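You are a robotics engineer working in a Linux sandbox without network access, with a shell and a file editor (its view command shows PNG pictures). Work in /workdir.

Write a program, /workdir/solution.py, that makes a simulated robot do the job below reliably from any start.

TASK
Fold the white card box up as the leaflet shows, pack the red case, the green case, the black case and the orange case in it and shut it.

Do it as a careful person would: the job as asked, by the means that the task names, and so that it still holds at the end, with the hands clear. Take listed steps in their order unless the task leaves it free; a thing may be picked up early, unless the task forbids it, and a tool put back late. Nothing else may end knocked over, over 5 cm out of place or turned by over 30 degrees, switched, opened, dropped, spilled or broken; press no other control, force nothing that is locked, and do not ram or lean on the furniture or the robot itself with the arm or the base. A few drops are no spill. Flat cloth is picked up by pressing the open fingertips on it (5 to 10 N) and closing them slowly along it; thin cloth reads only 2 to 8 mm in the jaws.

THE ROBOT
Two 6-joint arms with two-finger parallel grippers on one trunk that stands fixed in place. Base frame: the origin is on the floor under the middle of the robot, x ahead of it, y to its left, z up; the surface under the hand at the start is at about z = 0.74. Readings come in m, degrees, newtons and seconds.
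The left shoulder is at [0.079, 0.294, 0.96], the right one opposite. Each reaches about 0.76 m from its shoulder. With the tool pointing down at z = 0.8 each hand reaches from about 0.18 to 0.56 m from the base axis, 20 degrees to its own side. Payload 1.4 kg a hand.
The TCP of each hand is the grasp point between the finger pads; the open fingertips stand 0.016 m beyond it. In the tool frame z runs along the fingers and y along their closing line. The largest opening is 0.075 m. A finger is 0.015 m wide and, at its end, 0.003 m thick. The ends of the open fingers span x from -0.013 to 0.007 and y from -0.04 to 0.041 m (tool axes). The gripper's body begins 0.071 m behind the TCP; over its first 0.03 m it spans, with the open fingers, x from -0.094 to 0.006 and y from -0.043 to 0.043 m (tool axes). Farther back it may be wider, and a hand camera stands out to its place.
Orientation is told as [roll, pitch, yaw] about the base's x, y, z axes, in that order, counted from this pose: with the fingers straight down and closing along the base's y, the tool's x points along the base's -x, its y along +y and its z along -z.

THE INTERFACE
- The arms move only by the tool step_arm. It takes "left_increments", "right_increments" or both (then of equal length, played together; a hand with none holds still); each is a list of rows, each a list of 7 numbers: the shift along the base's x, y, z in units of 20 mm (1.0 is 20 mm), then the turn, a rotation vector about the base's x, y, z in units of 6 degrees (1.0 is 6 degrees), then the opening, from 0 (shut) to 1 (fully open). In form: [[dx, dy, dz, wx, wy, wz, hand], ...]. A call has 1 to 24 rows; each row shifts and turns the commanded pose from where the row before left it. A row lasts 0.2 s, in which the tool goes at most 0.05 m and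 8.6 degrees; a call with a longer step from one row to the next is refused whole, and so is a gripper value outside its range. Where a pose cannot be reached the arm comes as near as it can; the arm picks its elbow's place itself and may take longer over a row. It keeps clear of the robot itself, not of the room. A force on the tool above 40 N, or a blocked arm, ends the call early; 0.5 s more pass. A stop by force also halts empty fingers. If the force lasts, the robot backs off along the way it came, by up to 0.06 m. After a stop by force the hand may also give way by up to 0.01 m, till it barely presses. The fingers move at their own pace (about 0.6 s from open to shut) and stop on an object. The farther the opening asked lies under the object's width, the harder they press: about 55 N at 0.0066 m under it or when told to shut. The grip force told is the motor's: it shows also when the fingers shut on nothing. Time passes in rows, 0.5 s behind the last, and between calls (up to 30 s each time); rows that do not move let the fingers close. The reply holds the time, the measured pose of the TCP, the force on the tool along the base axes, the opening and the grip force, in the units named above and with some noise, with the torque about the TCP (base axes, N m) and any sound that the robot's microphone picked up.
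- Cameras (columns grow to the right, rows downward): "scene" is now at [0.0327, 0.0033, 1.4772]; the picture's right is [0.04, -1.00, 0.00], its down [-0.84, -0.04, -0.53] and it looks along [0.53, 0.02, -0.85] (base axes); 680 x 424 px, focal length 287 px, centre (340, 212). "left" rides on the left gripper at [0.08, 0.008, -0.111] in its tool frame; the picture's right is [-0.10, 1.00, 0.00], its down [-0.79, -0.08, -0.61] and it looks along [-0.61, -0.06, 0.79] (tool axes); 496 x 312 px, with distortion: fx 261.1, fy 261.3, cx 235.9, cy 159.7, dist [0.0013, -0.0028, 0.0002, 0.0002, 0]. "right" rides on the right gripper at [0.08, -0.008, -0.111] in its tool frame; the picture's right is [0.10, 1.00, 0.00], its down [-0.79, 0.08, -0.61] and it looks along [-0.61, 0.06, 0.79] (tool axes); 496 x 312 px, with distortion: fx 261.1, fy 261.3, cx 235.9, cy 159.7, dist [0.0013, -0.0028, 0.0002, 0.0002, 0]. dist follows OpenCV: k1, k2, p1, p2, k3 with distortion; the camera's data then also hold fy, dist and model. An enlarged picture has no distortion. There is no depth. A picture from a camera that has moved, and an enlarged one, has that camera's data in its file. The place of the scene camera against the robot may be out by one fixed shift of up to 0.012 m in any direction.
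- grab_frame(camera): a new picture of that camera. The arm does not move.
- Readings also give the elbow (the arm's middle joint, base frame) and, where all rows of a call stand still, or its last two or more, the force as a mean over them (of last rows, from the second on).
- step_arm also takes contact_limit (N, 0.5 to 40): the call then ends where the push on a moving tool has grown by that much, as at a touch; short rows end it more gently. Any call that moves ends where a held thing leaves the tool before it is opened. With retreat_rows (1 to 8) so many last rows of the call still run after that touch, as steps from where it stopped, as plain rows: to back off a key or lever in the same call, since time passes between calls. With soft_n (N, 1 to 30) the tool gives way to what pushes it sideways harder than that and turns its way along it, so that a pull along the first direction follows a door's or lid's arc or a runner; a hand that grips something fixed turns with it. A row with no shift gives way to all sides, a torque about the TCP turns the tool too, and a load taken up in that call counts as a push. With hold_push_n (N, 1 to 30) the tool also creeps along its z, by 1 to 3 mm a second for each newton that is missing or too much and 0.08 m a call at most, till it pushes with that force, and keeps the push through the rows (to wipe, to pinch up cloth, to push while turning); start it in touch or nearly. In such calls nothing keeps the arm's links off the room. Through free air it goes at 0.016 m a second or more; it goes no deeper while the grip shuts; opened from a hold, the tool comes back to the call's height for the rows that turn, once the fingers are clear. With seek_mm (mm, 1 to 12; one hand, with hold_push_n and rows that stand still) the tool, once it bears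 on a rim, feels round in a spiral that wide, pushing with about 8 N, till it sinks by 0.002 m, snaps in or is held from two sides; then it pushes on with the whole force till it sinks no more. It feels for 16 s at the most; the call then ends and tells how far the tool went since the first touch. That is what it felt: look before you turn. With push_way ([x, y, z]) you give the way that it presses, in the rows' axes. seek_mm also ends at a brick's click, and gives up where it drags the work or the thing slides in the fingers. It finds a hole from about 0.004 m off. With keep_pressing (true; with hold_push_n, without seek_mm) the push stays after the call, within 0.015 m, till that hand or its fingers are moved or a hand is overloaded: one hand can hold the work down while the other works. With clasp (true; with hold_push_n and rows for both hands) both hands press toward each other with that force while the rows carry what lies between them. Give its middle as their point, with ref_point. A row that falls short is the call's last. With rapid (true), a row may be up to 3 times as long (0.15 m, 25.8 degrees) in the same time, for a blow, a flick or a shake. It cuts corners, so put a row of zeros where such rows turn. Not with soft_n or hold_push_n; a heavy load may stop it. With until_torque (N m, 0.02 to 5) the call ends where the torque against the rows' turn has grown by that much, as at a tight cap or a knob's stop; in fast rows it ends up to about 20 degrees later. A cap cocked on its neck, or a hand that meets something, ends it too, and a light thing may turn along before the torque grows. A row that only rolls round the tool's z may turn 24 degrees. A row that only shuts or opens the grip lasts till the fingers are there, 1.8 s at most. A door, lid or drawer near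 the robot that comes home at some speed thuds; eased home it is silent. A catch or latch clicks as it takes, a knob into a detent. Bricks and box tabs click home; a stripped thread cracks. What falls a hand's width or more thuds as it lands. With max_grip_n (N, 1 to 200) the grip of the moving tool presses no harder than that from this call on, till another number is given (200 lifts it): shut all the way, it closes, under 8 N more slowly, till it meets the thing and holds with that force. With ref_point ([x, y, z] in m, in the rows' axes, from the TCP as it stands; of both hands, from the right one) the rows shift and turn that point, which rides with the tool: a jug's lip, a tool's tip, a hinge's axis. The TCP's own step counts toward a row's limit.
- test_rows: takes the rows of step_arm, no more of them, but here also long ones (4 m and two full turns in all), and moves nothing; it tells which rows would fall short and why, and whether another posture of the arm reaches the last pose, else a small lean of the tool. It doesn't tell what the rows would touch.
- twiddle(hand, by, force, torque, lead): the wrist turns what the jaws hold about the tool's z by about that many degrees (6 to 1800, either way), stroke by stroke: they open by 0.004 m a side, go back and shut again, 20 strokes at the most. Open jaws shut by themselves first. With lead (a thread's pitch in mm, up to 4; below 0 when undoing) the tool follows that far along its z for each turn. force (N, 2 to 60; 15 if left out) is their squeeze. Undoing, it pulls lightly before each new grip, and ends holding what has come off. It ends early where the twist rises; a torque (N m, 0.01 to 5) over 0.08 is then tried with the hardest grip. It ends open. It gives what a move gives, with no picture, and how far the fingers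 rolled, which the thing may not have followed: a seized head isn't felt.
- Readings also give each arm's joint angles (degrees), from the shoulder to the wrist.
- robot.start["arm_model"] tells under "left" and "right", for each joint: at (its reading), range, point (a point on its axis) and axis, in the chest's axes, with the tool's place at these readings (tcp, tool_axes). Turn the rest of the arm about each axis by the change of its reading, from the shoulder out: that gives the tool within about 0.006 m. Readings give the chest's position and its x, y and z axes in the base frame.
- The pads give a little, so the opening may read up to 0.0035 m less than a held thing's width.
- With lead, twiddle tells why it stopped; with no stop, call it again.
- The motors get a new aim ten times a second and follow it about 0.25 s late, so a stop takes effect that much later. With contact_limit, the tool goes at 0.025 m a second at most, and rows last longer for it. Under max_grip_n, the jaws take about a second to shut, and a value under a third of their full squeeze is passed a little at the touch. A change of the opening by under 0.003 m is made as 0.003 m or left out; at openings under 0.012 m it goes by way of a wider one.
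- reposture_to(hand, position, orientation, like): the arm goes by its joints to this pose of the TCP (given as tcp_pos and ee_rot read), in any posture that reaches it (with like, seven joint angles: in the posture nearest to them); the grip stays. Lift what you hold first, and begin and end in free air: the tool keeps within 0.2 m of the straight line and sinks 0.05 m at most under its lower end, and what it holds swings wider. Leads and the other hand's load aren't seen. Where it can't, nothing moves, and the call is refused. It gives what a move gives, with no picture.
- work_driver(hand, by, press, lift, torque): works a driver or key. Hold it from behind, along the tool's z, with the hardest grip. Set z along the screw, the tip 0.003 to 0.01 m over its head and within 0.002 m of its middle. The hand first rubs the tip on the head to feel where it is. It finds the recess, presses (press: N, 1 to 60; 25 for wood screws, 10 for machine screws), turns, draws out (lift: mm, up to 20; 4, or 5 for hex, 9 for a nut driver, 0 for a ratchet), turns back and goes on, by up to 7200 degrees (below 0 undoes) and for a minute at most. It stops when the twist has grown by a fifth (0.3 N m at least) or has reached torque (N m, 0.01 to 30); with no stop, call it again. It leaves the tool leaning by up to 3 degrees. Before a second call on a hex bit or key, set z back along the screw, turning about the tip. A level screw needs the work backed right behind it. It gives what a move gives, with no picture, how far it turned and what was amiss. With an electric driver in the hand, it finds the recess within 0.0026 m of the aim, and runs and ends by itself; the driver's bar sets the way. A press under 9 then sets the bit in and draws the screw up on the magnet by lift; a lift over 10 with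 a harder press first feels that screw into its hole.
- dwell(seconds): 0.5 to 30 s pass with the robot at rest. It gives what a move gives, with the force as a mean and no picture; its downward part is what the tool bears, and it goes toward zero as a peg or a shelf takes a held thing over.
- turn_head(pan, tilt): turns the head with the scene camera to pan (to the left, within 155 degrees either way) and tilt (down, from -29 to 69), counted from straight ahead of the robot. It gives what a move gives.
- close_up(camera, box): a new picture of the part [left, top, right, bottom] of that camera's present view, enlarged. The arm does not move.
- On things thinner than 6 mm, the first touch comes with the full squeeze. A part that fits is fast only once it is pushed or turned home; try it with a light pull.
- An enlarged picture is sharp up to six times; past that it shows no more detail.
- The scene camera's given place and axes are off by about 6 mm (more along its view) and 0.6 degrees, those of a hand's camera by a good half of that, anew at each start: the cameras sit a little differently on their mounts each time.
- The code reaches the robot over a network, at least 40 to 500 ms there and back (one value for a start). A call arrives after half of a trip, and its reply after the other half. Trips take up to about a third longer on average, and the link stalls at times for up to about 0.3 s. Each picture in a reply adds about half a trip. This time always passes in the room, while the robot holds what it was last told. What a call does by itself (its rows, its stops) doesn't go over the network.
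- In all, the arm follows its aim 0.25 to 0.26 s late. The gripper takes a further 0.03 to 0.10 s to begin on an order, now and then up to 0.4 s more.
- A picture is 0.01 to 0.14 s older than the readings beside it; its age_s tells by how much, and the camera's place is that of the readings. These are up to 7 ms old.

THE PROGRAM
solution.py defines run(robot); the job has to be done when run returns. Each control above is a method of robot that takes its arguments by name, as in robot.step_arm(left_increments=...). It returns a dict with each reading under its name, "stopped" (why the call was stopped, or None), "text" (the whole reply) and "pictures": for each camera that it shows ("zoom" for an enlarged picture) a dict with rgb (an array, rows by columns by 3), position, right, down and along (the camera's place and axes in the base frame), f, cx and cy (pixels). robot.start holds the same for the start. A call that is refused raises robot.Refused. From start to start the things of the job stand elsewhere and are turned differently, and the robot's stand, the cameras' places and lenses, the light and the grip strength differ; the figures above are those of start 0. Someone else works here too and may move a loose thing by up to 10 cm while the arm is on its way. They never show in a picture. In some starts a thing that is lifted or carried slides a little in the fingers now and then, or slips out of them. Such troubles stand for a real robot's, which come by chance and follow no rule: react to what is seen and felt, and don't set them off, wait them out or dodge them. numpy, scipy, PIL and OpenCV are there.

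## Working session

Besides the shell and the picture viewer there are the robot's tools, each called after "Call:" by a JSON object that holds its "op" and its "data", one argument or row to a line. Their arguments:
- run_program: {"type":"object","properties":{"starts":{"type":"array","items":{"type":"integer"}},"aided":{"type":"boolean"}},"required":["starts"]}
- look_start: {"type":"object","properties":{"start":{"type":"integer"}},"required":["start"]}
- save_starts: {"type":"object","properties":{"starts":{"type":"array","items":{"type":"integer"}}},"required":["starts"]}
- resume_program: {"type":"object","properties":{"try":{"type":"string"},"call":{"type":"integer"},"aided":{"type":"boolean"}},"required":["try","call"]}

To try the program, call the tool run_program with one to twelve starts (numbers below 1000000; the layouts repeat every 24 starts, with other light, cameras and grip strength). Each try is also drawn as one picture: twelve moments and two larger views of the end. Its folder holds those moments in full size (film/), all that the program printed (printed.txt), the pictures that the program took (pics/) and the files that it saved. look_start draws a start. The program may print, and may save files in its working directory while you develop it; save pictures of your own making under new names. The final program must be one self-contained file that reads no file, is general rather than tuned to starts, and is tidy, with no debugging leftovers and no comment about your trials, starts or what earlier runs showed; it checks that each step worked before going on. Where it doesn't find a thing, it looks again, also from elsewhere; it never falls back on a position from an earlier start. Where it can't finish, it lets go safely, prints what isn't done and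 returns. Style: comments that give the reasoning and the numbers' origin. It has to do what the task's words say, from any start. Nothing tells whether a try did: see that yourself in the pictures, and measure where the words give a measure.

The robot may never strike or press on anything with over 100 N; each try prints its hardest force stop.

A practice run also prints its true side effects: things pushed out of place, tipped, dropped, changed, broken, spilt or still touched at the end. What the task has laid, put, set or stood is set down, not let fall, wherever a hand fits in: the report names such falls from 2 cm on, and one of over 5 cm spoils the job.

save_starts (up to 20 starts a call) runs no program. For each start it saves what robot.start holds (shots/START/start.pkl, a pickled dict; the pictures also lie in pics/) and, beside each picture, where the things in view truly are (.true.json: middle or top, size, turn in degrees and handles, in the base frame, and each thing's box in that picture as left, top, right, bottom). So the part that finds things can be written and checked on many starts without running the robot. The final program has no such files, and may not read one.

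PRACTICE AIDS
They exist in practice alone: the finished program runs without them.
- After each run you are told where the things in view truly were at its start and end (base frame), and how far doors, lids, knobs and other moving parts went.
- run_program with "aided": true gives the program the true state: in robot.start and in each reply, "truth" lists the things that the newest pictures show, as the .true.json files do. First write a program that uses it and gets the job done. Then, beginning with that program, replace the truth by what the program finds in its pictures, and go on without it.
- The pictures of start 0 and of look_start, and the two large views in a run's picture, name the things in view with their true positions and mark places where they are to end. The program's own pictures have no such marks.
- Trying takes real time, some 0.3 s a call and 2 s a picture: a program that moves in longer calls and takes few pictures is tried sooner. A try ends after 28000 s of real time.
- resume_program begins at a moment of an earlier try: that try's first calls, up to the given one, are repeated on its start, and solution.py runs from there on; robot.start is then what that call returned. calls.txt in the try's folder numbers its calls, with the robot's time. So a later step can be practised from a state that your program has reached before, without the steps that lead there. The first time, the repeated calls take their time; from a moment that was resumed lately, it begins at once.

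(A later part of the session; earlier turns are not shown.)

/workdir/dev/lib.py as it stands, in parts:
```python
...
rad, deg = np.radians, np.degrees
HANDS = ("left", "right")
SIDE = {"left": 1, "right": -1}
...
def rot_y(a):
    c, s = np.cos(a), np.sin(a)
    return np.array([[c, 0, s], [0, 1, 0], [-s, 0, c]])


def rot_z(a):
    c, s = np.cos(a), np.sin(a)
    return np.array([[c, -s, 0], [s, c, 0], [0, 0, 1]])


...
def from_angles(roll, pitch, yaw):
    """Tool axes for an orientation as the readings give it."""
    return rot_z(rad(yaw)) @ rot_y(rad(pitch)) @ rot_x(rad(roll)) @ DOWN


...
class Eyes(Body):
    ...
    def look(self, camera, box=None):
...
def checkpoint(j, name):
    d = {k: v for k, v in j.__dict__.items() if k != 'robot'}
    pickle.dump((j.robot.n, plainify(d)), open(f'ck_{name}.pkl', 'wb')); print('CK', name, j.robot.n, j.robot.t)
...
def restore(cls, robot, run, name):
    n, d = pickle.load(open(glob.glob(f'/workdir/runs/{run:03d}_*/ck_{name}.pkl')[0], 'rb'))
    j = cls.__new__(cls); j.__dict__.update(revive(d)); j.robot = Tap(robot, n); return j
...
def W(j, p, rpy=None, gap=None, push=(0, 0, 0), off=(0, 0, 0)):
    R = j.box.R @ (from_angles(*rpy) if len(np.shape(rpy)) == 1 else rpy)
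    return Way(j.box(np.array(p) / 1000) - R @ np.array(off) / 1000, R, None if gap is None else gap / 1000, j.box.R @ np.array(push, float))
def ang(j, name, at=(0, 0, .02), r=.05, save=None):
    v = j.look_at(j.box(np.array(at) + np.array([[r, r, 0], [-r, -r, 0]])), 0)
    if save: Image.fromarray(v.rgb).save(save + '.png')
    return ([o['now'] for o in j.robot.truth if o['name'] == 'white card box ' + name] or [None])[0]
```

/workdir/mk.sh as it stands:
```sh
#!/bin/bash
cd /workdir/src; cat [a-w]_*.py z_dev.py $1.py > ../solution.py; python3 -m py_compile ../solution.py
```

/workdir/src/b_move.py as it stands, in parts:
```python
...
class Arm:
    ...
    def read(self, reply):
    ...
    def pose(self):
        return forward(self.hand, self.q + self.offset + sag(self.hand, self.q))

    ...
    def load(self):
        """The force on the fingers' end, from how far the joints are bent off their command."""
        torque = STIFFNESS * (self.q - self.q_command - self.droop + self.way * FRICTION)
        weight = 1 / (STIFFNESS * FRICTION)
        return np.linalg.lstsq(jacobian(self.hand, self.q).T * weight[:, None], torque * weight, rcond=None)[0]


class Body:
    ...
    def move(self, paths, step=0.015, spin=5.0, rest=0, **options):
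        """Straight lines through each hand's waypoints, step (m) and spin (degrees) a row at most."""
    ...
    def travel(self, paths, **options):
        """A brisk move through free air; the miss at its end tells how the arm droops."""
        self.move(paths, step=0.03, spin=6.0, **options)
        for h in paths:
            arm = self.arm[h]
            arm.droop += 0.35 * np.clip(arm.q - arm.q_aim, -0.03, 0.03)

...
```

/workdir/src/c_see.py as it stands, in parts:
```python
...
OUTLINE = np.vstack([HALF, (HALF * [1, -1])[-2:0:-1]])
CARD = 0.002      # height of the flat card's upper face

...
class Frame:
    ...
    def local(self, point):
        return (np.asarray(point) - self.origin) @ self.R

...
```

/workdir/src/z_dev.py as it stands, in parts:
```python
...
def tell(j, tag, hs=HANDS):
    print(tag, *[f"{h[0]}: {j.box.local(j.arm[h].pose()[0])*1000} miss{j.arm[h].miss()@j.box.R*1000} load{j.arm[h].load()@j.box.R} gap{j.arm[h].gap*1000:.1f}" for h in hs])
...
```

Call:
{"op": "resume_program", "data": {
  "try": "009_start11",
  "call": 35,
  "aided": true
}}

```text
start 11: the program ran to its end; ended at 160 s after 56 calls; force stops 0; side effects: none; picture: runs/018_start11/film.png
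truly, at the start (base frame, m): white card box middle [0.408, -0.022, 0.741], turned -95.0 degrees; red case middle [0.374, 0.252, 0.749], turned 41.0 degrees; white card box inside top [0.41, -0.022, 0.743], turned -95.0 degrees; green case middle [0.328, 0.166, 0.749], turned -9.0 degrees; black case middle [0.371, -0.205, 0.749], turned 134.0 degrees; orange case middle [0.516, -0.233, 0.749], turned -113.0 degrees; white card box left front ear middle [0.332, 0.093, 0.741], turned to -0.0 degrees (shut 90.0, open 0.0); white card box left side middle [0.417, 0.086, 0.741], turned to 0.0 degrees (shut 90.0, open 0.0); white card box wall top middle [0.3, -0.013, 0.741], turned to -0.0 degrees (shut 90.0, open 0.0); white card box right front ear middle [0.315, -0.123, 0.741], turned to -0.0 degrees (shut 90.0, open 0.0); white card box front wall middle [0.325, -0.015, 0.741], turned to -0.0 degrees (shut 90.0, open 0.0); white card box inner wall middle [0.276, -0.011, 0.741], turned to 0.0 degrees (shut 90.0, open 0.0); white card box right side middle [0.4, -0.13, 0.741], turned to 0.0 degrees (shut 90.0, open 0.0); white card box left back ear middle [0.499, 0.079, 0.741], turned to 0.0 degrees (shut 90.0, open 0.0); slim brass core middle [0.34, -0.33, 0.751], turned -90.0 degrees; white card box back wall middle [0.491, -0.028, 0.741], turned to -0.0 degrees (shut 90.0, open 0.0)
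truly, at the end (base frame, m): white card box middle [0.408, -0.022, 0.742], turned -95.0 degrees; red case middle [0.374, 0.252, 0.749], turned 41.0 degrees; white card box inside top [0.41, -0.022, 0.743], turned -95.0 degrees; green case middle [0.328, 0.166, 0.749], turned -9.0 degrees; black case middle [0.371, -0.205, 0.749], turned 134.0 degrees; orange case middle [0.516, -0.233, 0.749], turned -113.0 degrees; stout brass core middle [0.34, -0.39, 0.751], turned -90.0 degrees; slim brass core middle [0.34, -0.33, 0.751], turned -90.0 degrees; pressure plate middle [0.325, -0.5, 0.744], turned -90.0 degrees; yellow mould half middle [0.43, -0.36, 0.748], turned -90.0 degrees; mould clamp middle [0.46, -0.5, 0.776], turned -90.0 degrees; thumb nut middle [0.34, -0.615, 0.747], turned -90.0 degrees; brass sprue bush middle [0.52, -0.36, 0.762], turned -90.0 degrees; bush block middle [0.52, -0.36, 0.75], turned -90.0 degrees; thumb nut middle [0.34, -0.68, 0.747], turned -90.0 degrees; white card box right front ear middle [0.315, -0.123, 0.742], turned to 0.0 degrees (shut 90.0, open 0.0)
truly, parts that move: white card box left front ear turns from 90 (shut) to 0 (open) degrees: -0 at the start, -0 to -0 on the way, 0 at the end; white card box left side turns from 90 (shut) to 0 (open) degrees: 0 at the start, 0 to 0.1 on the way, 0.1 at the end; white card box wall top turns from 90 (shut) to 0 (open) degrees: -0 at the start, -0.1 to -0 on the way, -0.1 at the end; white card box right front ear turns from 90 (shut) to 0 (open) degrees: -0 at the start, -0 to -0 on the way, 0 at the end; white card box front wall turns from 90 (shut) to 0 (open) degrees: -0 at the start, -0 to 0.1 on the way, 0.1 at the end; white card box inner wall turns from 90 (shut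) to 0 (open) degrees: 0 at the start, 0 to 0.1 on the way, 0.1 at the end; white card box right side turns from 90 (shut) to 0 (open) degrees: 0 at the start, 0 to 0.1 on the way, -0 at the end; white card box left back ear turns from 90 (shut) to 0 (open) degrees: 0 at the start, 0 to 0.1 on the way, 0.1 at the end
left 0 (20, 150): -2.7 (20, 110): 0.6 (0, 0): 2.2 (-130, 110): -1.1 (-130, 60): 2.5 the left hand can't reach [0.48 0.04 0.77]
left -45 (20, 150): -2.1 (20, 110): 1.2
left -90 (20, 150): -2.1 (20, 110): 1.0 (-130, 110): -0.5 (-130, 60): 3.2
left 40 (20, 150): -3.0 (20, 110): 0.2
right 0 (20, 150): -1.6 (20, 110): 1.4 (0, 0): 2.6 (-130, 110): -1.3 (-130, 60): 2.3 the right hand can't reach [ 0.53 -0.09  0.77]
right -45 (20, 150): -1.5 (20, 110): 1.8
right -90 (20, 150): -1.8 (20, 110): 1.6 (-130, 110): -1.0 (-130, 60): 2.5
right 40 (20, 150): -2.0 (20, 110): 1.2
```

```bash
cd /workdir; sed -i 's/^CARD = 0.002 /CARD = 0.003 /' src/c_see.py; cat > src/x1.py <<'EOF'
def run(robot):
    j = restore(Eyes, robot, 9, 'cal')
    RR = (25, 0, 0)
    def L(v, z, push=(0, 0, 0), t=4): return W(j, (0, v, z - 2.5), (-t, 0, 0), 60, push, (0, 30, 0))
    def arc(a, F, T, t):
        c, s = np.cos(rad(a)), np.sin(rad(a))
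        return L(84 + 43 * c, 43 * s, (0, -F * c - T * s, -F * s + T * c), t)
    def sn(n, pic=True):
        p, R = j.arm['left'].pose(); p1 = j.box.local(p + R @ [0, .03, 0]) * 1000
        a = ang(j, 'left side', (0, .09, .02), save=n if pic else None)
        print(n, j.robot.t, p1, j.arm['left'].load() @ j.box.R, a); return a
    j.travel({'right': W(j, (0, -35, 40), RR, 0), 'left': L(140, 40)})
    j.move({'right': [W(j, (0, -35, 2), RR, 0), W(j, (0, -35, 1), RR, 0, (0, 0, -18))]}, step=.01)
    for k, (t, f, T, dt) in enumerate(((5, 6, 2, 0), (5, 9, 2, 0), (8, 7, 2, 0), (5, 12, 2, 0))):
        j.move({'left': [L(140, 30, t=t), L(138, 0, t=t), L(138, -1, (0, 0, -2), t)]}, step=.01)
        j.move({'left': [L(127, 0, (0, 0, -2), t), L(127, 0, (0, -f, -2), t)]}, step=.003); sn(f'o{k}', False)
        r = 0
        for a in (8, 16, 28, 40, 52, 64):
            j.move({'left': arc(a, f, T, t)}, step=.004); r0, r = r, sn(f'a{k}_{a}')
            if r < max(r0, 1): break
        if r > 10: break
        j.move({'left': [L(110, 45, t=t), L(140, 45, t=t)]})
    else: return
    j.move({'left': [arc(a, 0, 0, t), L(90, 60), L(140, 60)]}, step=.01); r = sn('c')
    j.robot.dwell(seconds=10); r = sn('c2')
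    if r < 15: return
    j.move({'left': [L(140, 4), L(125, 4), L(110, 20), L(84, 25, (0, -3, 0))]}, step=.008); sn('c3')
    j.move({'left': L(120, 22)}, step=.01); sn('c4')
    j.robot.dwell(seconds=10); sn('c5')
    j.move({'left': [L(84, 22), L(65, 22, (0, -2, -2))]}, step=.008); sn('c6')
    j.move({'left': [L(84, 25), L(115, 24)]}, step=.01); sn('c7')
    j.robot.dwell(seconds=20); sn('c8')
    j.robot.dwell(seconds=30); sn('c9')
EOF
./mk.sh x1
```

```text
(no output)
```

Call:
{"op": "resume_program", "data": {
  "try": "009_start11",
  "call": 35,
  "aided": true
}}

```text
start 11: the program ran to its end; ended at 109 s after 47 calls; force stops 0; side effects: order box is still touched; picture: runs/019_start11/film.png
truly, at the start (base frame, m): white card box middle [0.408, -0.022, 0.741], turned -95.0 degrees; red case middle [0.374, 0.252, 0.749], turned 41.0 degrees; white card box inside top [0.41, -0.022, 0.743], turned -95.0 degrees; green case middle [0.328, 0.166, 0.749], turned -9.0 degrees; black case middle [0.371, -0.205, 0.749], turned 134.0 degrees; orange case middle [0.516, -0.233, 0.749], turned -113.0 degrees; white card box left front ear middle [0.332, 0.093, 0.741], turned to -0.0 degrees (shut 90.0, open 0.0); white card box left side middle [0.417, 0.086, 0.741], turned to 0.0 degrees (shut 90.0, open 0.0); white card box wall top middle [0.3, -0.013, 0.741], turned to -0.0 degrees (shut 90.0, open 0.0); white card box right front ear middle [0.315, -0.123, 0.741], turned to -0.0 degrees (shut 90.0, open 0.0); white card box front wall middle [0.325, -0.015, 0.741], turned to -0.0 degrees (shut 90.0, open 0.0); white card box inner wall middle [0.276, -0.011, 0.741], turned to 0.0 degrees (shut 90.0, open 0.0); white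 card box right side middle [0.4, -0.13, 0.741], turned to 0.0 degrees (shut 90.0, open 0.0); white card box left back ear middle [0.499, 0.079, 0.741], turned to 0.0 degrees (shut 90.0, open 0.0); slim brass core middle [0.34, -0.33, 0.751], turned -90.0 degrees; white card box back wall middle [0.491, -0.028, 0.741], turned to -0.0 degrees (shut 90.0, open 0.0)
truly, at the end (base frame, m): white card box middle [0.408, -0.022, 0.741], turned -95.0 degrees; red case middle [0.374, 0.252, 0.749], turned 41.0 degrees; white card box inside top [0.41, -0.022, 0.743], turned -95.0 degrees; green case middle [0.328, 0.166, 0.749], turned -9.0 degrees; black case middle [0.371, -0.205, 0.749], turned 134.0 degrees; orange case middle [0.516, -0.233, 0.749], turned -113.0 degrees; white card box left side middle [0.417, 0.085, 0.746], turned to 13.1 degrees (shut 90.0, open 0.0); white card box right side middle [0.4, -0.13, 0.742], turned to 0.0 degrees (shut 90.0, open 0.0); white card box front wall middle [0.325, -0.016, 0.742], turned to -0.0 degrees (shut 90.0, open 0.0); white card box back wall middle [0.491, -0.029, 0.741], turned to 0.0 degrees (shut 90.0, open 0.0); white card box left front ear middle [0.332, 0.092, 0.746], turned to 0.0 degrees (shut 90.0, open 0.0); white card box right front ear middle [0.315, -0.123, 0.742], turned to -0.0 degrees (shut 90.0, open 0.0); white card box right back ear middle [0.482, -0.136, 0.742], turned to 0.0 degrees (shut 90.0, open 0.0); white card box left back ear middle [0.499, 0.078, 0.746], turned to 0.0 degrees (shut 90.0, open 0.0); white card box wall top middle [0.301, -0.014, 0.742], turned to -0.0 degrees (shut 90.0, open 0.0); white card box inner wall middle [0.276, -0.012, 0.742], turned to -0.0 degrees (shut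 90.0, open 0.0)
truly, parts that move: white card box left front ear turns from 90 (shut) to 0 (open) degrees: -0 at the start, -0 to -0 on the way, 0 at the end; white card box left side turns from 90 (shut) to 0 (open) degrees: 0 at the start, 0 to 34.8 on the way, 13.1 at the end; white card box wall top turns from 90 (shut) to 0 (open) degrees: -0 at the start, -0 to -0 on the way, -0 at the end; white card box right front ear turns from 90 (shut) to 0 (open) degrees: -0 at the start, -0 to -0 on the way, -0 at the end; white card box front wall turns from 90 (shut) to 0 (open) degrees: -0 at the start, -0 to -0 on the way, -0 at the end; white card box inner wall turns from 90 (shut) to 0 (open) degrees: 0 at the start, 0 to 0 on the way, -0 at the end; white card box right side turns from 90 (shut) to 0 (open) degrees: 0 at the start, 0 to 0 on the way, 0 at the end; white card box left back ear turns from 90 (shut) to 0 (open) degrees: 0 at the start, 0 to 0 on the way, 0 at the end
o0 57.7 [ -1.26 124.5   -1.18] [-0.27  5.82  2.67] -0.0
a0_8 59.0 [ -1.04 124.21   1.61] [-0.23  5.88 -1.1 ] 2.8
a0_16 60.5 [ -1.04 124.3    3.41] [-0.05  5.74 -1.8 ] 5.2
a0_28 62.2 [ -1.04 123.69   7.31] [ 0.23  5.38 -2.7 ] 10.0
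a0_40 63.9 [-3.18 87.25 14.97] [-0.69  0.34 -3.24] 0.0
o1 70.0 [ -1.38 123.1   -1.33] [-0.32  8.57  2.8 ] -0.0
a1_8 71.4 [ -0.89 123.11   0.52] [-0.12  8.41 -1.45] 1.0
a1_16 72.9 [ -1.07 122.92   2.17] [ 0.03  8.2  -1.83] 3.1
a1_28 74.6 [ -1.28 122.7    4.86] [ 0.34  7.77 -2.92] 7.1
a1_40 76.3 [ -1.15 121.87  10.23] [ 0.34  7.87 -1.01] 14.5
a1_52 78.0 [ -1.97 108.51  15.25] [ 0.24  5.45 -0.5 ] 2.9
o2 84.4 [ -1.56 123.8   -1.61] [-0.35  6.71  2.82] 2.8
a2_8 85.7 [ -0.98 123.41   2.04] [-0.21  6.66 -0.92] 6.0
a2_16 87.1 [ -1.15 122.98   4.84] [-0.03  6.43 -1.44] 9.9
a2_28 88.8 [ -1.17 122.42   8.17] [ 0.15  6.33 -1.64] 14.2
a2_40 90.5 [ -1.14 120.95  13.74] [ 0.29  6.31 -1.11] 21.8
a2_52 92.2 [ -1.33 119.5   17.17] [ 0.54  5.97 -1.58] 27.0
a2_64 94.0 [ -1.61 117.14  21.59] [ 0.6   5.91 -0.54] 34.8
c 97.3 [ -2.5  141.31  54.84] [-0.21  0.03 -1.48] 13.1
c2 108.4 [ -2.5  141.31  54.84] [-0.21  0.03 -1.48] 13.1
```

```bash
cd /workdir; python3 - <<'EOF'
s=open('src/x1.py').read()
i=s.index("    if r < 15: return")
s=s[:i]+'''    if r < 8: return
    checkpoint(j, 'a')
    def C(v, z, t, push=(0, 0, 0)): return W(j, (0, v, z - 2.5), (-t, 0, 0), 0, push)
    def back(n):
        j.move({'left': C(128, 20, 30)}, step=.008); sn(n + 'r')
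    j.move({'left': [C(150, 50, 40), C(145, 3, 40)]})
    j.move({'left': [C(126, 3, 40), C(112, 10, 40, (0, -2, 2)), C(104, 20, 40, (0, -3, 1))]}, step=.005); sn('d'); back('d')
    j.move({'left': [C(104, 20, 30, (0, -3, 1)), C(92, 28, 30, (0, -4, 0))]}, step=.005); sn('e'); back('e')
    j.move({'left': [C(92, 28, 30, (0, -4, 0)), C(76, 30, 10, (0, -4, -1))]}, step=.005); sn('f'); j.move({'left': C(92, 28, 10)}); back('f')
    j.robot.dwell(seconds=30); sn('f30')
    j.move({'left': [C(92, 30, 10, (0, -2, 0)), C(76, 30, 10, (0, -4, -1)), C(60, 22, 0, (0, -3, -3))]}, step=.005); sn('g'); j.move({'left': [C(76, 30, 0), C(96, 30, 0)]}); back('g')
    j.move({'left': [C(92, 30, 0, (0, -2, 0)), C(76, 30, 0, (0, -4, -1)), C(60, 22, 0, (0, -3, -3)), C(54, 10, 0, (0, -1, -6))]}, step=.005); sn('h'); j.move({'left': [C(60, 24, 0), C(76, 30, 0), C(96, 30, 0)]}); back('h')
    j.robot.dwell(seconds=30); sn('h30')
    j.robot.dwell(seconds=30); sn('h60')
    checkpoint(j, 'b')
'''
open('src/x1.py','w').write(s)
EOF
./mk.sh x1
```

```text
(no output)
```

Call:
{"op": "resume_program", "data": {
  "try": "009_start11",
  "call": 35,
  "aided": true
}}

```text
start 11: the program ran to its end; ended at 241 s after 79 calls; force stops 0; side effects: order box is still touched; picture: runs/020_start11/film.png
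truly, at the start (base frame, m): white card box middle [0.408, -0.022, 0.741], turned -95.0 degrees; red case middle [0.374, 0.252, 0.749], turned 41.0 degrees; white card box inside top [0.41, -0.022, 0.743], turned -95.0 degrees; green case middle [0.328, 0.166, 0.749], turned -9.0 degrees; black case middle [0.371, -0.205, 0.749], turned 134.0 degrees; orange case middle [0.516, -0.233, 0.749], turned -113.0 degrees; white card box left front ear middle [0.332, 0.093, 0.741], turned to -0.0 degrees (shut 90.0, open 0.0); white card box left side middle [0.417, 0.086, 0.741], turned to 0.0 degrees (shut 90.0, open 0.0); white card box wall top middle [0.3, -0.013, 0.741], turned to -0.0 degrees (shut 90.0, open 0.0); white card box right front ear middle [0.315, -0.123, 0.741], turned to -0.0 degrees (shut 90.0, open 0.0); white card box front wall middle [0.325, -0.015, 0.741], turned to -0.0 degrees (shut 90.0, open 0.0); white card box inner wall middle [0.276, -0.011, 0.741], turned to 0.0 degrees (shut 90.0, open 0.0); white card box right side middle [0.4, -0.13, 0.741], turned to 0.0 degrees (shut 90.0, open 0.0); white card box left back ear middle [0.499, 0.079, 0.741], turned to 0.0 degrees (shut 90.0, open 0.0); slim brass core middle [0.34, -0.33, 0.751], turned -90.0 degrees; white card box back wall middle [0.491, -0.028, 0.741], turned to -0.0 degrees (shut 90.0, open 0.0)
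truly, at the end (base frame, m): white card box middle [0.408, -0.022, 0.741], turned -95.0 degrees; red case middle [0.374, 0.252, 0.749], turned 41.0 degrees; white card box inside top [0.41, -0.022, 0.743], turned -95.0 degrees; green case middle [0.328, 0.166, 0.749], turned -9.0 degrees; black case middle [0.371, -0.205, 0.749], turned 134.0 degrees; orange case middle [0.516, -0.233, 0.749], turned -113.0 degrees; white card box left side middle [0.417, 0.085, 0.748], turned to 18.2 degrees (shut 90.0, open 0.0); white card box right side middle [0.4, -0.13, 0.742], turned to 0.0 degrees (shut 90.0, open 0.0); white card box left front ear middle [0.332, 0.091, 0.748], turned to 0.0 degrees (shut 90.0, open 0.0); white card box left back ear middle [0.499, 0.078, 0.748], turned to 0.0 degrees (shut 90.0, open 0.0); white card box front wall middle [0.325, -0.015, 0.741], turned to -0.0 degrees (shut 90.0, open 0.0); white card box back wall middle [0.491, -0.029, 0.741], turned to 0.0 degrees (shut 90.0, open 0.0); white card box right front ear middle [0.315, -0.123, 0.742], turned to -0.0 degrees (shut 90.0, open 0.0); white card box right back ear middle [0.482, -0.136, 0.742], turned to 0.0 degrees (shut 90.0, open 0.0); white card box wall top middle [0.301, -0.013, 0.742], turned to -0.0 degrees (shut 90.0, open 0.0); white card box inner wall middle [0.276, -0.012, 0.742], turned to -0.0 degrees (shut 90.0, open 0.0)
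truly, parts that move: white card box left front ear turns from 90 (shut) to 0 (open) degrees: -0 at the start, -0 to -0 on the way, 0 at the end; white card box left side turns from 90 (shut) to 0 (open) degrees: 0 at the start, 0 to 39.7 on the way, 18.2 at the end; white card box wall top turns from 90 (shut) to 0 (open) degrees: -0 at the start, -0 to -0 on the way, -0 at the end; white card box right front ear turns from 90 (shut) to 0 (open) degrees: -0 at the start, -0 to -0 on the way, -0 at the end; white card box front wall turns from 90 (shut) to 0 (open) degrees: -0 at the start, -0 to -0 on the way, -0 at the end; white card box inner wall turns from 90 (shut) to 0 (open) degrees: 0 at the start, 0 to 0 on the way, -0 at the end; white card box right side turns from 90 (shut) to 0 (open) degrees: 0 at the start, 0 to 0 on the way, 0 at the end; white card box left back ear turns from 90 (shut) to 0 (open) degrees: 0 at the start, 0 to 0 on the way, 0 at the end
o0 57.5 [ -1.41 124.48  -1.29] [-0.35  5.89  3.23] -0.0
a0_8 58.9 [ -0.94 124.18   2.46] [-0.23  5.88 -0.77] 3.9
a0_16 60.4 [ -1.14 124.18   5.7 ] [-0.17  5.94 -0.68] 8.4
a0_28 62.1 [ -0.96 123.89   6.9 ] [ 0.16  5.49 -2.09] 9.5
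a0_40 63.8 [-3.47 86.21 15.56] [-0.93  0.53 -2.19] 0.0
o1 70.0 [ -1.48 123.12  -1.28] [-0.33  8.65  2.8 ] -0.0
a1_8 71.4 [ -0.94 123.13   1.07] [-0.15  8.52 -1.24] 1.8
a1_16 72.9 [ -1.28 123.09   2.37] [ 0.02  8.22 -1.91] 4.2
a1_28 74.6 [ -1.43 122.53   7.84] [ 0.03  8.32 -0.42] 11.2
a1_40 76.4 [ -1.27 122.04   9.98] [ 0.36  7.77 -1.26] 13.9
a1_52 78.1 [ -1.42 120.89  13.87] [ 0.6   7.53 -1.48] 19.8
a1_64 79.8 [ 0.27 73.32 20.95] [-0.14  0.38 -0.74] 3.9
o2 86.2 [ -1.78 123.54  -1.61] [-0.32  6.68  2.04] 3.9
a2_8 87.5 [ -1.15 123.66   0.94] [-0.12  6.58 -2.07] 5.5
a2_16 89.0 [ -0.99 123.02   5.1 ] [ 0.03  6.44 -1.9 ] 10.9
a2_28 90.8 [ -0.93 121.23  12.02] [-0.02  6.53  0.22] 20.5
a2_40 92.5 [ -1.06 121.24  12.21] [ 0.46  6.03 -2.34] 20.9
a2_52 94.2 [ -1.28 118.89  17.27] [ 0.51  5.98 -1.47] 30.4
a2_64 95.9 [ -1.43 115.04  23.84] [0.52 5.83 0.12] 39.7
c 99.4 [ -2.12 141.81  55.59] [-0.1   0.04 -1.67] 16.2
c2 110.5 [ -2.12 141.81  55.59] [-0.1   0.04 -1.67] 16.2
CK a 84 110.5
d 116.9 [ -5.21 139.28  -1.98] [-0.48  7.05  1.67] 38.3
dr 118.6 [ -0.28 156.07   1.24] [-0.13  0.55  0.1 ] 18.3
e 121.3 [ -2.17 102.82  13.9 ] [-0.13  0.04 -1.47] 18.3
er 123.3 [ -3.72 152.68   3.63] [-0.21 -0.32  0.48] 18.3
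f 126.9 [ 1.95 83.39 22.38] [ 0.13 -0.45 -1.34] 18.3
fr 130.0 [ -2.84 155.41   1.76] [-0.   -0.01 -0.17] 18.3
f30 161.1 [ -2.84 155.41   1.76] [-0.   -0.01 -0.17] 18.3
g 165.4 [ 0.23 73.43 12.31] [-0.07 -0.08 -0.74] 18.3
gr 169.1 [ -1.05 154.76   2.12] [-0.11  0.07 -0.32] 18.3
h 174.0 [-1.98 77.75  0.9 ] [-0.1  -0.57  2.07] 18.3
hr 178.5 [ -2.53 155.43   2.27] [ 0.08 -0.13 -0.47] 18.3
h30 209.6 [ -2.53 155.43   2.27] [ 0.08 -0.13 -0.47] 18.2
h60 240.7 [ -2.53 155.43   2.27] [ 0.08 -0.13 -0.47] 18.2
CK b 114 240.7
```

```bash
cd /workdir; cat > src/x1.py <<'EOF'
def run(robot):
    j = restore(Eyes, robot, 20, 'b')
    def sn(n, pic=True):
        a = ang(j, 'left side', (0, .09, .02), save=n if pic else None)
        print(n, j.robot.t, j.box.local(j.arm['left'].pose()[0]) * 1000, j.arm['left'].load() @ j.box.R, a); return a
    def C(v, z, t, push=(0, 0, 0)): return W(j, (0, v, z - 2.5), (-t, 0, 0), 0, push)
    def A(a, T=4, r=34, back=0):
        c, s = np.cos(rad(a)), np.sin(rad(a)); d = 6 + back
        return C(84.5 + r * c + d * s, 3 + r * s - d * c, np.clip(75 - a * .6, 0, 45), (0, -T * s, T * c))
    j.move({'left': [C(150, 50, 45), C(145, 3, 45), C(126, 3, 45)]})
    last = 20
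    for top in (60, 90, 105, 120, 135, 150):
        j.move({'left': [A(a) for a in list(range(last, top, 10)) + [top]]}, step=.006); sn(f'a{top}')
        last = top - 45
        j.move({'left': [A(a, 0) for a in range(top - 10, last - 1, -10)] + [A(last, 0, back=3)]}, step=.006); sn(f'r{top}')
    j.robot.dwell(seconds=30); sn('h30')
    checkpoint(j, 'b')
EOF
./mk.sh x1
```

```text
(no output)
```

Call:
{"op": "resume_program", "data": {
  "try": "020_start11",
  "call": 114,
  "aided": true
}}

```text
start 11: the program ran to its end; ended at 315 s after 27 calls; force stops 0; side effects: order box is still touched; picture: runs/021_start11/film.png
truly, at the start (base frame, m): white card box middle [0.408, -0.022, 0.741], turned -95.0 degrees; red case middle [0.374, 0.252, 0.749], turned 41.0 degrees; white card box inside top [0.41, -0.022, 0.743], turned -95.0 degrees; green case middle [0.328, 0.166, 0.749], turned -9.0 degrees; black case middle [0.371, -0.205, 0.749], turned 134.0 degrees; orange case middle [0.516, -0.233, 0.749], turned -113.0 degrees; white card box left front ear middle [0.332, 0.093, 0.741], turned to -0.0 degrees (shut 90.0, open 0.0); white card box left side middle [0.417, 0.086, 0.741], turned to 0.0 degrees (shut 90.0, open 0.0); white card box wall top middle [0.3, -0.013, 0.741], turned to -0.0 degrees (shut 90.0, open 0.0); white card box right front ear middle [0.315, -0.123, 0.741], turned to -0.0 degrees (shut 90.0, open 0.0); white card box front wall middle [0.325, -0.015, 0.741], turned to -0.0 degrees (shut 90.0, open 0.0); white card box inner wall middle [0.276, -0.011, 0.741], turned to 0.0 degrees (shut 90.0, open 0.0); white card box right side middle [0.4, -0.13, 0.741], turned to 0.0 degrees (shut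 90.0, open 0.0); white card box left back ear middle [0.499, 0.079, 0.741], turned to 0.0 degrees (shut 90.0, open 0.0); slim brass core middle [0.34, -0.33, 0.751], turned -90.0 degrees; white card box back wall middle [0.491, -0.028, 0.741], turned to -0.0 degrees (shut 90.0, open 0.0)
truly, at the end (base frame, m): white card box middle [0.408, -0.022, 0.741], turned -95.0 degrees; red case middle [0.374, 0.252, 0.749], turned 41.0 degrees; white card box inside top [0.41, -0.022, 0.743], turned -95.0 degrees; green case middle [0.328, 0.166, 0.749], turned -9.0 degrees; black case middle [0.371, -0.205, 0.749], turned 134.0 degrees; orange case middle [0.516, -0.233, 0.749], turned -113.0 degrees; white card box left side middle [0.416, 0.071, 0.762], turned to 72.0 degrees (shut 90.0, open 0.0); white card box right side middle [0.4, -0.13, 0.742], turned to 0.0 degrees (shut 90.0, open 0.0); white card box left front ear middle [0.331, 0.078, 0.762], turned to -0.6 degrees (shut 90.0, open 0.0); white card box left back ear middle [0.498, 0.065, 0.762], turned to -0.6 degrees (shut 90.0, open 0.0); white card box front wall middle [0.325, -0.015, 0.741], turned to -0.0 degrees (shut 90.0, open 0.0); white card box back wall middle [0.491, -0.029, 0.741], turned to 0.0 degrees (shut 90.0, open 0.0); white card box right front ear middle [0.315, -0.123, 0.742], turned to -0.0 degrees (shut 90.0, open 0.0); white card box right back ear middle [0.482, -0.136, 0.742], turned to 0.0 degrees (shut 90.0, open 0.0); white card box wall top middle [0.301, -0.013, 0.742], turned to -0.0 degrees (shut 90.0, open 0.0); white card box inner wall middle [0.276, -0.011, 0.742], turned to -0.0 degrees (shut 90.0, open 0.0)
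truly, parts that move: white card box left front ear turns from 90 (shut) to 0 (open) degrees: -0 at the start, -0.6 to -0 on the way, -0.6 at the end; white card box left side turns from 90 (shut) to 0 (open) degrees: 0 at the start, 0 to 134.5 on the way, 72 at the end; white card box wall top turns from 90 (shut) to 0 (open) degrees: -0 at the start, -0 to -0 on the way, -0 at the end; white card box right front ear turns from 90 (shut) to 0 (open) degrees: -0 at the start, -0 to -0 on the way, -0 at the end; white card box front wall turns from 90 (shut) to 0 (open) degrees: -0 at the start, -0 to -0 on the way, -0 at the end; white card box inner wall turns from 90 (shut) to 0 (open) degrees: 0 at the start, 0 to 0 on the way, -0 at the end; white card box right side turns from 90 (shut) to 0 (open) degrees: 0 at the start, 0 to 0 on the way, 0 at the end; white card box left back ear turns from 90 (shut) to 0 (open) degrees: 0 at the start, -0.6 to 0 on the way, -0.6 at the end
a60 246.1 [ -2.11 104.72  28.33] [ 0.24  2.68 -1.73] 60.5
r60 249.0 [ -2.7 121.7  -1.2] [-0.4  0.5 -0.3] 28.8
a90 253.5 [-2.74 90.64 32.2 ] [ 0.15  3.12 -1.27] 83.8
r90 256.4 [ -2.98 117.05  17.2 ] [ 0.    0.04 -0.8 ] 42.1
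a105 260.3 [-3.23 77.71 34.59] [-0.19  2.65 -0.84] 104.5
r105 263.2 [ -2.7  111.42  24.34] [ 0.2  -0.09 -0.62] 54.7
a120 267.2 [-3.06 65.97 32.87] [-0.21  1.82 -0.78] 122.8
r120 270.1 [ -2.99 103.47  28.52] [-0.02 -0.43 -1.55] 67.8
a135 274.0 [-0.21 57.92 30.36] [-0.02  1.6   1.41] 134.5
r135 277.0 [-4.16 96.48 31.2 ] [-0.23 -0.04 -1.63] 79.2
a150 280.9 [-2.23 48.13 15.28] [ 0.   -0.49 -2.52] 72.0
r150 283.8 [-3.5  84.87 33.26] [-0.05 -0.79 -2.61] 72.0
h30 314.9 [-3.5  84.87 33.26] [-0.05 -0.79 -2.61] 72.0
CK b 141 314.9
```

```bash
cd /workdir; cat > src/x1.py <<'EOF'
def run(robot):
    j = restore(Eyes, robot, 21, 'b')
    def sn(n, pic=True):
        a = ang(j, 'left side', (0, .09, .02), save=n if pic else None)
        print(n, j.robot.t, j.box.local(j.arm['left'].pose()[0]) * 1000, j.arm['left'].load() @ j.box.R, a); return a
    def C(v, z, t, push=(0, 0, 0)): return W(j, (0, v, z - 2.5), (-t, 0, 0), 0, push)
    def A(a, T=2, r=24, back=0):
        c, s = np.cos(rad(a)), np.sin(rad(a)); d = 6 + back
        return C(84.5 + r * c + d * s, 3 + r * s - d * c, np.clip(75 - a * .5, 0, 45), (0, -T * s, T * c))
    j.move({'left': [C(85, 60, 10), C(125, 60, 20), C(125, 25, 20)]})
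    last = 60
    for top, T in ((130, 2), (145, 3), (160, 5), (175, 8)):
        j.move({'left': [A(a) for a in list(range(last, top, 10))] + [A(top, T)]}, step=.006); sn(f'a{top}')
        last = 70
        j.move({'left': [A(a, 0) for a in range(top - 10, last - 1, -10)] + [A(last, 0, back=3)]}, step=.006); sn(f'r{top}')
    checkpoint(j, 'b')
EOF
./mk.sh x1
```

```text
(no output)
```

Call:
{"op": "resume_program", "data": {
  "try": "021_start11",
  "call": 141,
  "aided": true
}}

```text
start 11: the program ran to its end; ended at 343 s after 17 calls; force stops 0; side effects: order box is still touched; picture: runs/022_start11/film.png
truly, at the start (base frame, m): white card box middle [0.408, -0.022, 0.741], turned -95.0 degrees; red case middle [0.374, 0.252, 0.749], turned 41.0 degrees; white card box inside top [0.41, -0.022, 0.743], turned -95.0 degrees; green case middle [0.328, 0.166, 0.749], turned -9.0 degrees; black case middle [0.371, -0.205, 0.749], turned 134.0 degrees; orange case middle [0.516, -0.233, 0.749], turned -113.0 degrees; white card box left front ear middle [0.332, 0.093, 0.741], turned to -0.0 degrees (shut 90.0, open 0.0); white card box left side middle [0.417, 0.086, 0.741], turned to 0.0 degrees (shut 90.0, open 0.0); white card box wall top middle [0.3, -0.013, 0.741], turned to -0.0 degrees (shut 90.0, open 0.0); white card box right front ear middle [0.315, -0.123, 0.741], turned to -0.0 degrees (shut 90.0, open 0.0); white card box front wall middle [0.325, -0.015, 0.741], turned to -0.0 degrees (shut 90.0, open 0.0); white card box inner wall middle [0.276, -0.011, 0.741], turned to 0.0 degrees (shut 90.0, open 0.0); white card box right side middle [0.4, -0.13, 0.741], turned to 0.0 degrees (shut 90.0, open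 0.0); white card box left back ear middle [0.499, 0.079, 0.741], turned to 0.0 degrees (shut 90.0, open 0.0); slim brass core middle [0.34, -0.33, 0.751], turned -90.0 degrees; white card box back wall middle [0.491, -0.028, 0.741], turned to -0.0 degrees (shut 90.0, open 0.0)
truly, at the end (base frame, m): white card box middle [0.409, -0.022, 0.741], turned -95.0 degrees; red case middle [0.374, 0.252, 0.749], turned 41.0 degrees; white card box inside top [0.41, -0.022, 0.743], turned -95.0 degrees; green case middle [0.328, 0.166, 0.749], turned -9.0 degrees; black case middle [0.371, -0.205, 0.749], turned 134.0 degrees; orange case middle [0.516, -0.233, 0.749], turned -113.0 degrees; white card box left side middle [0.416, 0.07, 0.762], turned to 75.7 degrees (shut 90.0, open 0.0); white card box right side middle [0.4, -0.13, 0.742], turned to 0.0 degrees (shut 90.0, open 0.0); white card box left front ear middle [0.331, 0.077, 0.762], turned to -0.8 degrees (shut 90.0, open 0.0); white card box left back ear middle [0.498, 0.063, 0.762], turned to -0.8 degrees (shut 90.0, open 0.0); white card box front wall middle [0.325, -0.015, 0.742], turned to -0.0 degrees (shut 90.0, open 0.0); white card box back wall middle [0.492, -0.029, 0.741], turned to 0.0 degrees (shut 90.0, open 0.0); white card box right front ear middle [0.315, -0.123, 0.742], turned to -0.0 degrees (shut 90.0, open 0.0); white card box right back ear middle [0.482, -0.136, 0.742], turned to 0.0 degrees (shut 90.0, open 0.0); white card box wall top middle [0.301, -0.013, 0.742], turned to -0.0 degrees (shut 90.0, open 0.0); white card box inner wall middle [0.276, -0.011, 0.742], turned to -0.0 degrees (shut 90.0, open 0.0)
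truly, parts that move: white card box left front ear turns from 90 (shut) to 0 (open) degrees: -0 at the start, -0.8 to -0 on the way, -0.8 at the end; white card box left side turns from 90 (shut) to 0 (open) degrees: 0 at the start, 0 to 134.5 on the way, 75.7 at the end; white card box wall top turns from 90 (shut) to 0 (open) degrees: -0 at the start, -0 to -0 on the way, -0 at the end; white card box right front ear turns from 90 (shut) to 0 (open) degrees: -0 at the start, -0 to -0 on the way, -0 at the end; white card box front wall turns from 90 (shut) to 0 (open) degrees: -0 at the start, -0 to -0 on the way, -0 at the end; white card box inner wall turns from 90 (shut) to 0 (open) degrees: 0 at the start, 0 to 0 on the way, -0 at the end; white card box right side turns from 90 (shut) to 0 (open) degrees: 0 at the start, 0 to 0 on the way, 0 at the end; white card box left back ear turns from 90 (shut) to 0 (open) degrees: 0 at the start, -0.8 to 0 on the way, -0.8 at the end
a130 320.5 [-2.7  75.52 23.74] [ 0.02  1.18 -0.24] 116.1
r130 323.2 [ -2.7  101.69  19.45] [ 0.14 -0.61 -1.02] 72.0
a145 326.1 [-4.08 73.46 19.81] [-0.15  2.02  0.52] 124.7
r145 328.8 [ -3.03 101.83  19.67] [ 0.19 -0.53 -0.73] 72.0
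a160 332.1 [-3.04 73.   13.44] [0.06 2.78 2.76] 134.3
r160 335.4 [ -4.06 101.66  19.96] [ 0.01 -0.6  -0.9 ] 75.1
a175 339.3 [-4.74 80.17  6.93] [0.31 3.27 5.53] 128.5
r175 343.0 [ -3.53 101.39  18.37] [ 0.16 -0.81 -1.02] 75.7
CK b 158 343.0
```

```bash
cd /workdir; cat >> src/z_dev.py <<'EOF'
def where(j):
    j.look('scene'); return [(o['centre'], round(o['yaw'] + 90, 1)) for o in j.robot.truth if o['name'] == 'white card box']
EOF
cat > src/x1.py <<'EOF'
def run(robot):
    j = restore(Eyes, robot, 9, 'cal')
    def sn(n):
        print(n, j.robot.t, where(j)); tell(j, '   ')
    def P(u, v, z, yaw, f=0, gap=70): return W(j, (u, v, z), (0, 0, yaw), gap, (0, 0, -f))
    j.travel({'left': P(0, 20, 30, -20)})
    j.move({'left': [P(0, 20, 5, -20), P(0, 20, 1.5, -20, 4)]}, step=.006); sn('down')
    j.move({'left': [P(0, -10, 1.5, -20, 4)]}, step=.006); sn('v-30')
    j.move({'left': [P(0, 20, 1.5, -20, 4)]}, step=.006); sn('v+30')
    j.move({'left': [P(0, 20, 1.5, -40, 4)]}, step=.006); sn('yaw-20')
    j.move({'left': [P(0, 20, 1.5, -20, 4)]}, step=.006); sn('yaw+20')
    j.move({'left': [P(0, 20, 1.5, -20, 1.5)]}, step=.006)
    j.move({'left': [P(0, 20, 1.5, -40, 1.5)]}, step=.006); sn('yaw-20 light')
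    j.move({'left': [P(0, 20, 1.5, -20, 1.5)]}, step=.006); sn('yaw+20 light')
    j.move({'left': [P(0, 20, 30, -20)]}, step=.01)
    def Q(h, u, v, z, a, f=0):
        p = rot_z(rad(a)) @ [u, v, z]
        return W(j, p, (-25 * SIDE[h], -10, -20 * SIDE[h]), 0, (0, 0, -f))
    for f in (4, 2):
        j.travel({'left': Q('left', 0, 108, 30, 0), 'right': Q('right', 0, -108, 30, 0)})
        j.move({h: [Q(h, 0, 108 * SIDE[h], 5, 0), Q(h, 0, 108 * SIDE[h], 1.5, 0, f)] for h in HANDS}, step=.006); sn('two down')
        j.move({h: [Q(h, 0, 108 * SIDE[h], 1.5, a, f) for a in (-5, -10, -15, -20)] for h in HANDS}, step=.006); sn('two -20')
        j.move({h: [Q(h, 0, 108 * SIDE[h], 1.5, a, f) for a in (-15, -10, -5, 0)] for h in HANDS}, step=.006); sn('two 0')
        j.move({h: [Q(h, 0, 108 * SIDE[h], 30, 0)] for h in HANDS}, step=.01)
EOF
./mk.sh x1
```

```text
(no output)
```

Call:
{"op": "resume_program", "data": {
  "try": "009_start11",
  "call": 35,
  "aided": true
}}

```text
start 11: the program ran to its end; ended at 88 s after 33 calls; force stops 0; side effects: none; picture: runs/023_start11/film.png
truly, at the start (base frame, m): white card box middle [0.408, -0.022, 0.741], turned -95.0 degrees; red case middle [0.374, 0.252, 0.749], turned 41.0 degrees; white card box inside top [0.41, -0.022, 0.743], turned -95.0 degrees; green case middle [0.328, 0.166, 0.749], turned -9.0 degrees; black case middle [0.371, -0.205, 0.749], turned 134.0 degrees; orange case middle [0.516, -0.233, 0.749], turned -113.0 degrees; white card box left front ear middle [0.332, 0.093, 0.741], turned to -0.0 degrees (shut 90.0, open 0.0); white card box left side middle [0.417, 0.086, 0.741], turned to 0.0 degrees (shut 90.0, open 0.0); white card box wall top middle [0.3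, -0.013, 0.741], turned to -0.0 degrees (shut 90.0, open 0.0); white card box right front ear middle [0.315, -0.123, 0.741], turned to -0.0 degrees (shut 90.0, open 0.0); white card box front wall middle [0.325, -0.015, 0.741], turned to -0.0 degrees (shut 90.0, open 0.0); white card box inner wall middle [0.276, -0.011, 0.741], turned to 0.0 degrees (shut 90.0, open 0.0); white card box right side middle [0.4, -0.13, 0.741], turned to 0.0 degrees (shut 90.0, open 0.0); white card box left back ear middle [0.499, 0.079, 0.741], turned to 0.0 degrees (shut 90.0, open 0.0); slim brass core middle [0.34, -0.33, 0.751], turned -90.0 degrees; white card box back wall middle [0.491, -0.028, 0.741], turned to -0.0 degrees (shut 90.0, open 0.0)
truly, at the end (base frame, m): white card box middle [0.409, -0.024, 0.742], turned -95.0 degrees; red case middle [0.374, 0.252, 0.749], turned 41.0 degrees; white card box inside top [0.411, -0.024, 0.743], turned -95.0 degrees; green case middle [0.328, 0.166, 0.749], turned -9.0 degrees; black case middle [0.371, -0.205, 0.749], turned 134.0 degrees; orange case middle [0.516, -0.233, 0.749], turned -113.0 degrees; white card box left side middle [0.419, 0.084, 0.741], turned to -0.0 degrees (shut 90.0, open 0.0); white card box right side middle [0.399, -0.131, 0.741], turned to -0.0 degrees (shut 90.0, open 0.0); white card box right front ear middle [0.314, -0.123, 0.742], turned to 0.0 degrees (shut 90.0, open 0.0); white card box left front ear middle [0.334, 0.092, 0.742], turned to 0.0 degrees (shut 90.0, open 0.0); white card box left back ear middle [0.501, 0.076, 0.742], turned to 0.0 degrees (shut 90.0, open 0.0); white card box right back ear middle [0.481, -0.139, 0.742], turned to 0.0 degrees (shut 90.0, open 0.0);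 white card box front wall middle [0.326, -0.016, 0.742], turned to 0.0 degrees (shut 90.0, open 0.0); white card box back wall middle [0.492, -0.031, 0.742], turned to -0.0 degrees (shut 90.0, open 0.0); white card box wall top middle [0.301, -0.013, 0.742], turned to -0.0 degrees (shut 90.0, open 0.0); white card box right lid wing middle [0.563, -0.136, 0.742], turned to 0.0 degrees (shut 90.0, open 0.0)
truly, parts that move: white card box left front ear turns from 90 (shut) to 0 (open) degrees: -0 at the start, -0 to -0 on the way, 0 at the end; white card box left side turns from 90 (shut) to 0 (open) degrees: 0 at the start, 0 to 0 on the way, -0 at the end; white card box wall top turns from 90 (shut) to 0 (open) degrees: -0 at the start, -0 to -0 on the way, -0 at the end; white card box right front ear turns from 90 (shut) to 0 (open) degrees: -0 at the start, -0 to -0 on the way, 0 at the end; white card box front wall turns from 90 (shut) to 0 (open) degrees: -0 at the start, -0 to -0 on the way, 0 at the end; white card box inner wall turns from 90 (shut) to 0 (open) degrees: 0 at the start, 0 to 0 on the way, -0 at the end; white card box right side turns from 90 (shut) to 0 (open) degrees: 0 at the start, 0 to 0 on the way, -0 at the end; white card box left back ear turns from 90 (shut) to 0 (open) degrees: 0 at the start, 0 to 0 on the way, 0 at the end
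  2.81] load[-0.01  2.12  4.63] gap68.8 r: [-107.61 -392.44  190.49] miss[ 0.23 -0.09  0.21] load[ 0.04 -0.03  0.64] gap74.9
v+30 57.9 [([0.408, -0.023, 0.741], -4.0)]
    l: [ 1.16 11.68  2.8 ] miss[ 1.16 -8.32  1.3 ] load[ 0.09 -0.55  4.57] gap68.8 r: [-107.61 -392.44  190.49] miss[ 0.23 -0.09  0.21] load[ 0.04 -0.03  0.64] gap74.9
yaw-20 59.6 [([0.408, -0.023, 0.741], -4.0)]
    l: [-7.97 17.95  2.82] miss[-7.97 -2.05  1.32] load[-1.05 -0.2   5.92] gap68.8 r: [-107.61 -392.44  190.49] miss[ 0.23 -0.09  0.21] load[ 0.04 -0.03  0.64] gap74.9
yaw+20 61.3 [([0.408, -0.023, 0.741], -4.0)]
    l: [ 1.68 13.52  2.7 ] miss[ 1.68 -6.48  1.2 ] load[ 0.11 -0.43  4.86] gap68.8 r: [-107.61 -392.44  190.49] miss[ 0.23 -0.09  0.21] load[ 0.04 -0.03  0.64] gap74.9
yaw-20 light 63.9 [([0.409, -0.023, 0.741], -4.0)]
    l: [-0.67 19.2   2.93] miss[-0.67 -0.8   1.43] load[-0.29 -0.09  2.98] gap69.1 r: [-107.61 -392.44  190.49] miss[ 0.23 -0.09  0.21] load[ 0.04 -0.03  0.64] gap74.9
yaw+20 light 65.5 [([0.409, -0.023, 0.741], -4.0)]
    l: [-8.8  22.77  2.99] miss[-8.8   2.77  1.49] load[-1.13  0.36  2.79] gap69.1 r: [-107.61 -392.44  190.49] miss[ 0.23 -0.09  0.21] load[ 0.04 -0.03  0.64] gap74.9
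two down 72.2 [([0.409, -0.023, 0.741], -4.0)]
    l: [ -1.55 109.39   1.2 ] miss[-1.55  1.39 -0.3 ] load[-0.2   0.42  4.59] gap0.0 r: [  -3.58 -107.88    1.64] miss[-3.58  0.12  0.14] load[-0.38  0.26  3.28] gap0.0
two -20 74.7 [([0.409, -0.023, 0.741], -5.0)]
    l: [ 11.73 105.74   0.51] miss[-25.21   4.26  -0.99] load[-2.72  0.82  5.02] gap0.0 r: [ -17.18 -103.76    2.78] miss[19.76 -2.27  1.28] load[ 2.16 -1.01  3.94] gap0.0
two 0 77.3 [([0.409, -0.023, 0.741], -5.0)]
    l: [  9.7  104.03   1.74] miss[ 9.7  -3.97  0.24] load[ 1.2  -1.12  3.15] gap0.0 r: [ -15.31 -106.66    1.44] miss[-15.31   1.34  -0.06] load[-1.55  1.01  3.38] gap0.0
two down 81.5 [([0.409, -0.023, 0.741], -5.0)]
    l: [ -1.28 107.63   1.31] miss[-1.28 -0.37 -0.19] load[-0.13 -0.16  1.52] gap0.0 r: [  -3.51 -109.59    1.94] miss[-3.51 -1.59  0.44] load[-0.19 -0.01  1.73] gap0.0
two -20 84.0 [([0.409, -0.024, 0.741], -6.0)]
    l: [ 24.74 103.3    1.46] miss[-12.19   1.81  -0.04] load[-1.43  0.47  2.81] gap0.0 r: [ -24.22 -102.53    2.92] miss[12.72 -1.04  1.42] load[ 1.43 -0.78  2.7 ] gap0.0
two 0 86.5 [([0.409, -0.024, 0.742], -5.0)]
    l: [  8.2  106.26   2.51] miss[ 8.2  -1.74  1.01] load[ 1.18 -0.71  1.42] gap0.0 r: [ -15.42 -106.9     2.  ] miss[-15.42   1.1    0.5 ] load[-1.78  0.59  2.01] gap0.0
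```

```bash
cd /workdir; cat > src/x1.py <<'EOF'
def run(robot):
    j = restore(Eyes, robot, 9, 'cal')
    def sn(n):
        print(n, j.robot.t, where(j), end=' '); tell(j, '   ', ['left'])
    def P(u, v, z, a=0, f=0, fu=0):
        T = rot_z(rad(a))
        return W(j, T @ [u, v, z - 1.5], T @ rot_y(rad(-6)) @ from_angles(0, 0, -90), 50, T @ [fu, 0, -f], (0, -26.7, 0))
    j.travel({'left': P(-49, 47, 30)})
    j.move({'left': [P(-49, 47, 6), P(-49, 47, 3, 0, 1.5)]}, step=.006); sn('down')
    j.move({'left': [P(-55, 47, 3, 0, 1.5, -1), P(-58, 47, 0, 0, 1.5, -1)]}, step=.002); sn('slide')
    Image.fromarray(j.look('left').rgb).save('h0.png')
    j.move({'left': [P(-58, 47, 0, a, 1) for a in range(-5, -21, -5)]}, step=.006); sn('yaw-20')
    j.move({'left': [P(-58, 47, 0, a, 1) for a in range(-15, 21, 5)]}, step=.006); sn('yaw+20')
    Image.fromarray(j.look('left').rgb).save('h1.png')
    j.move({'left': [P(-58, 47, 0, a, 1) for a in range(15, -1, -5)]}, step=.006); sn('yaw0')
    j.move({'left': [P(-88, 47, 0, 0, 1)]}, step=.006); sn('u-30')
    j.move({'left': [P(-88, 0, 0, 0, 1)]}, step=.006); sn('v-47')
    j.move({'left': [P(-88, 0, 30, 0, 0)]}, step=.006); sn('up')
EOF
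./mk.sh x1
```

```text
(no output)
```

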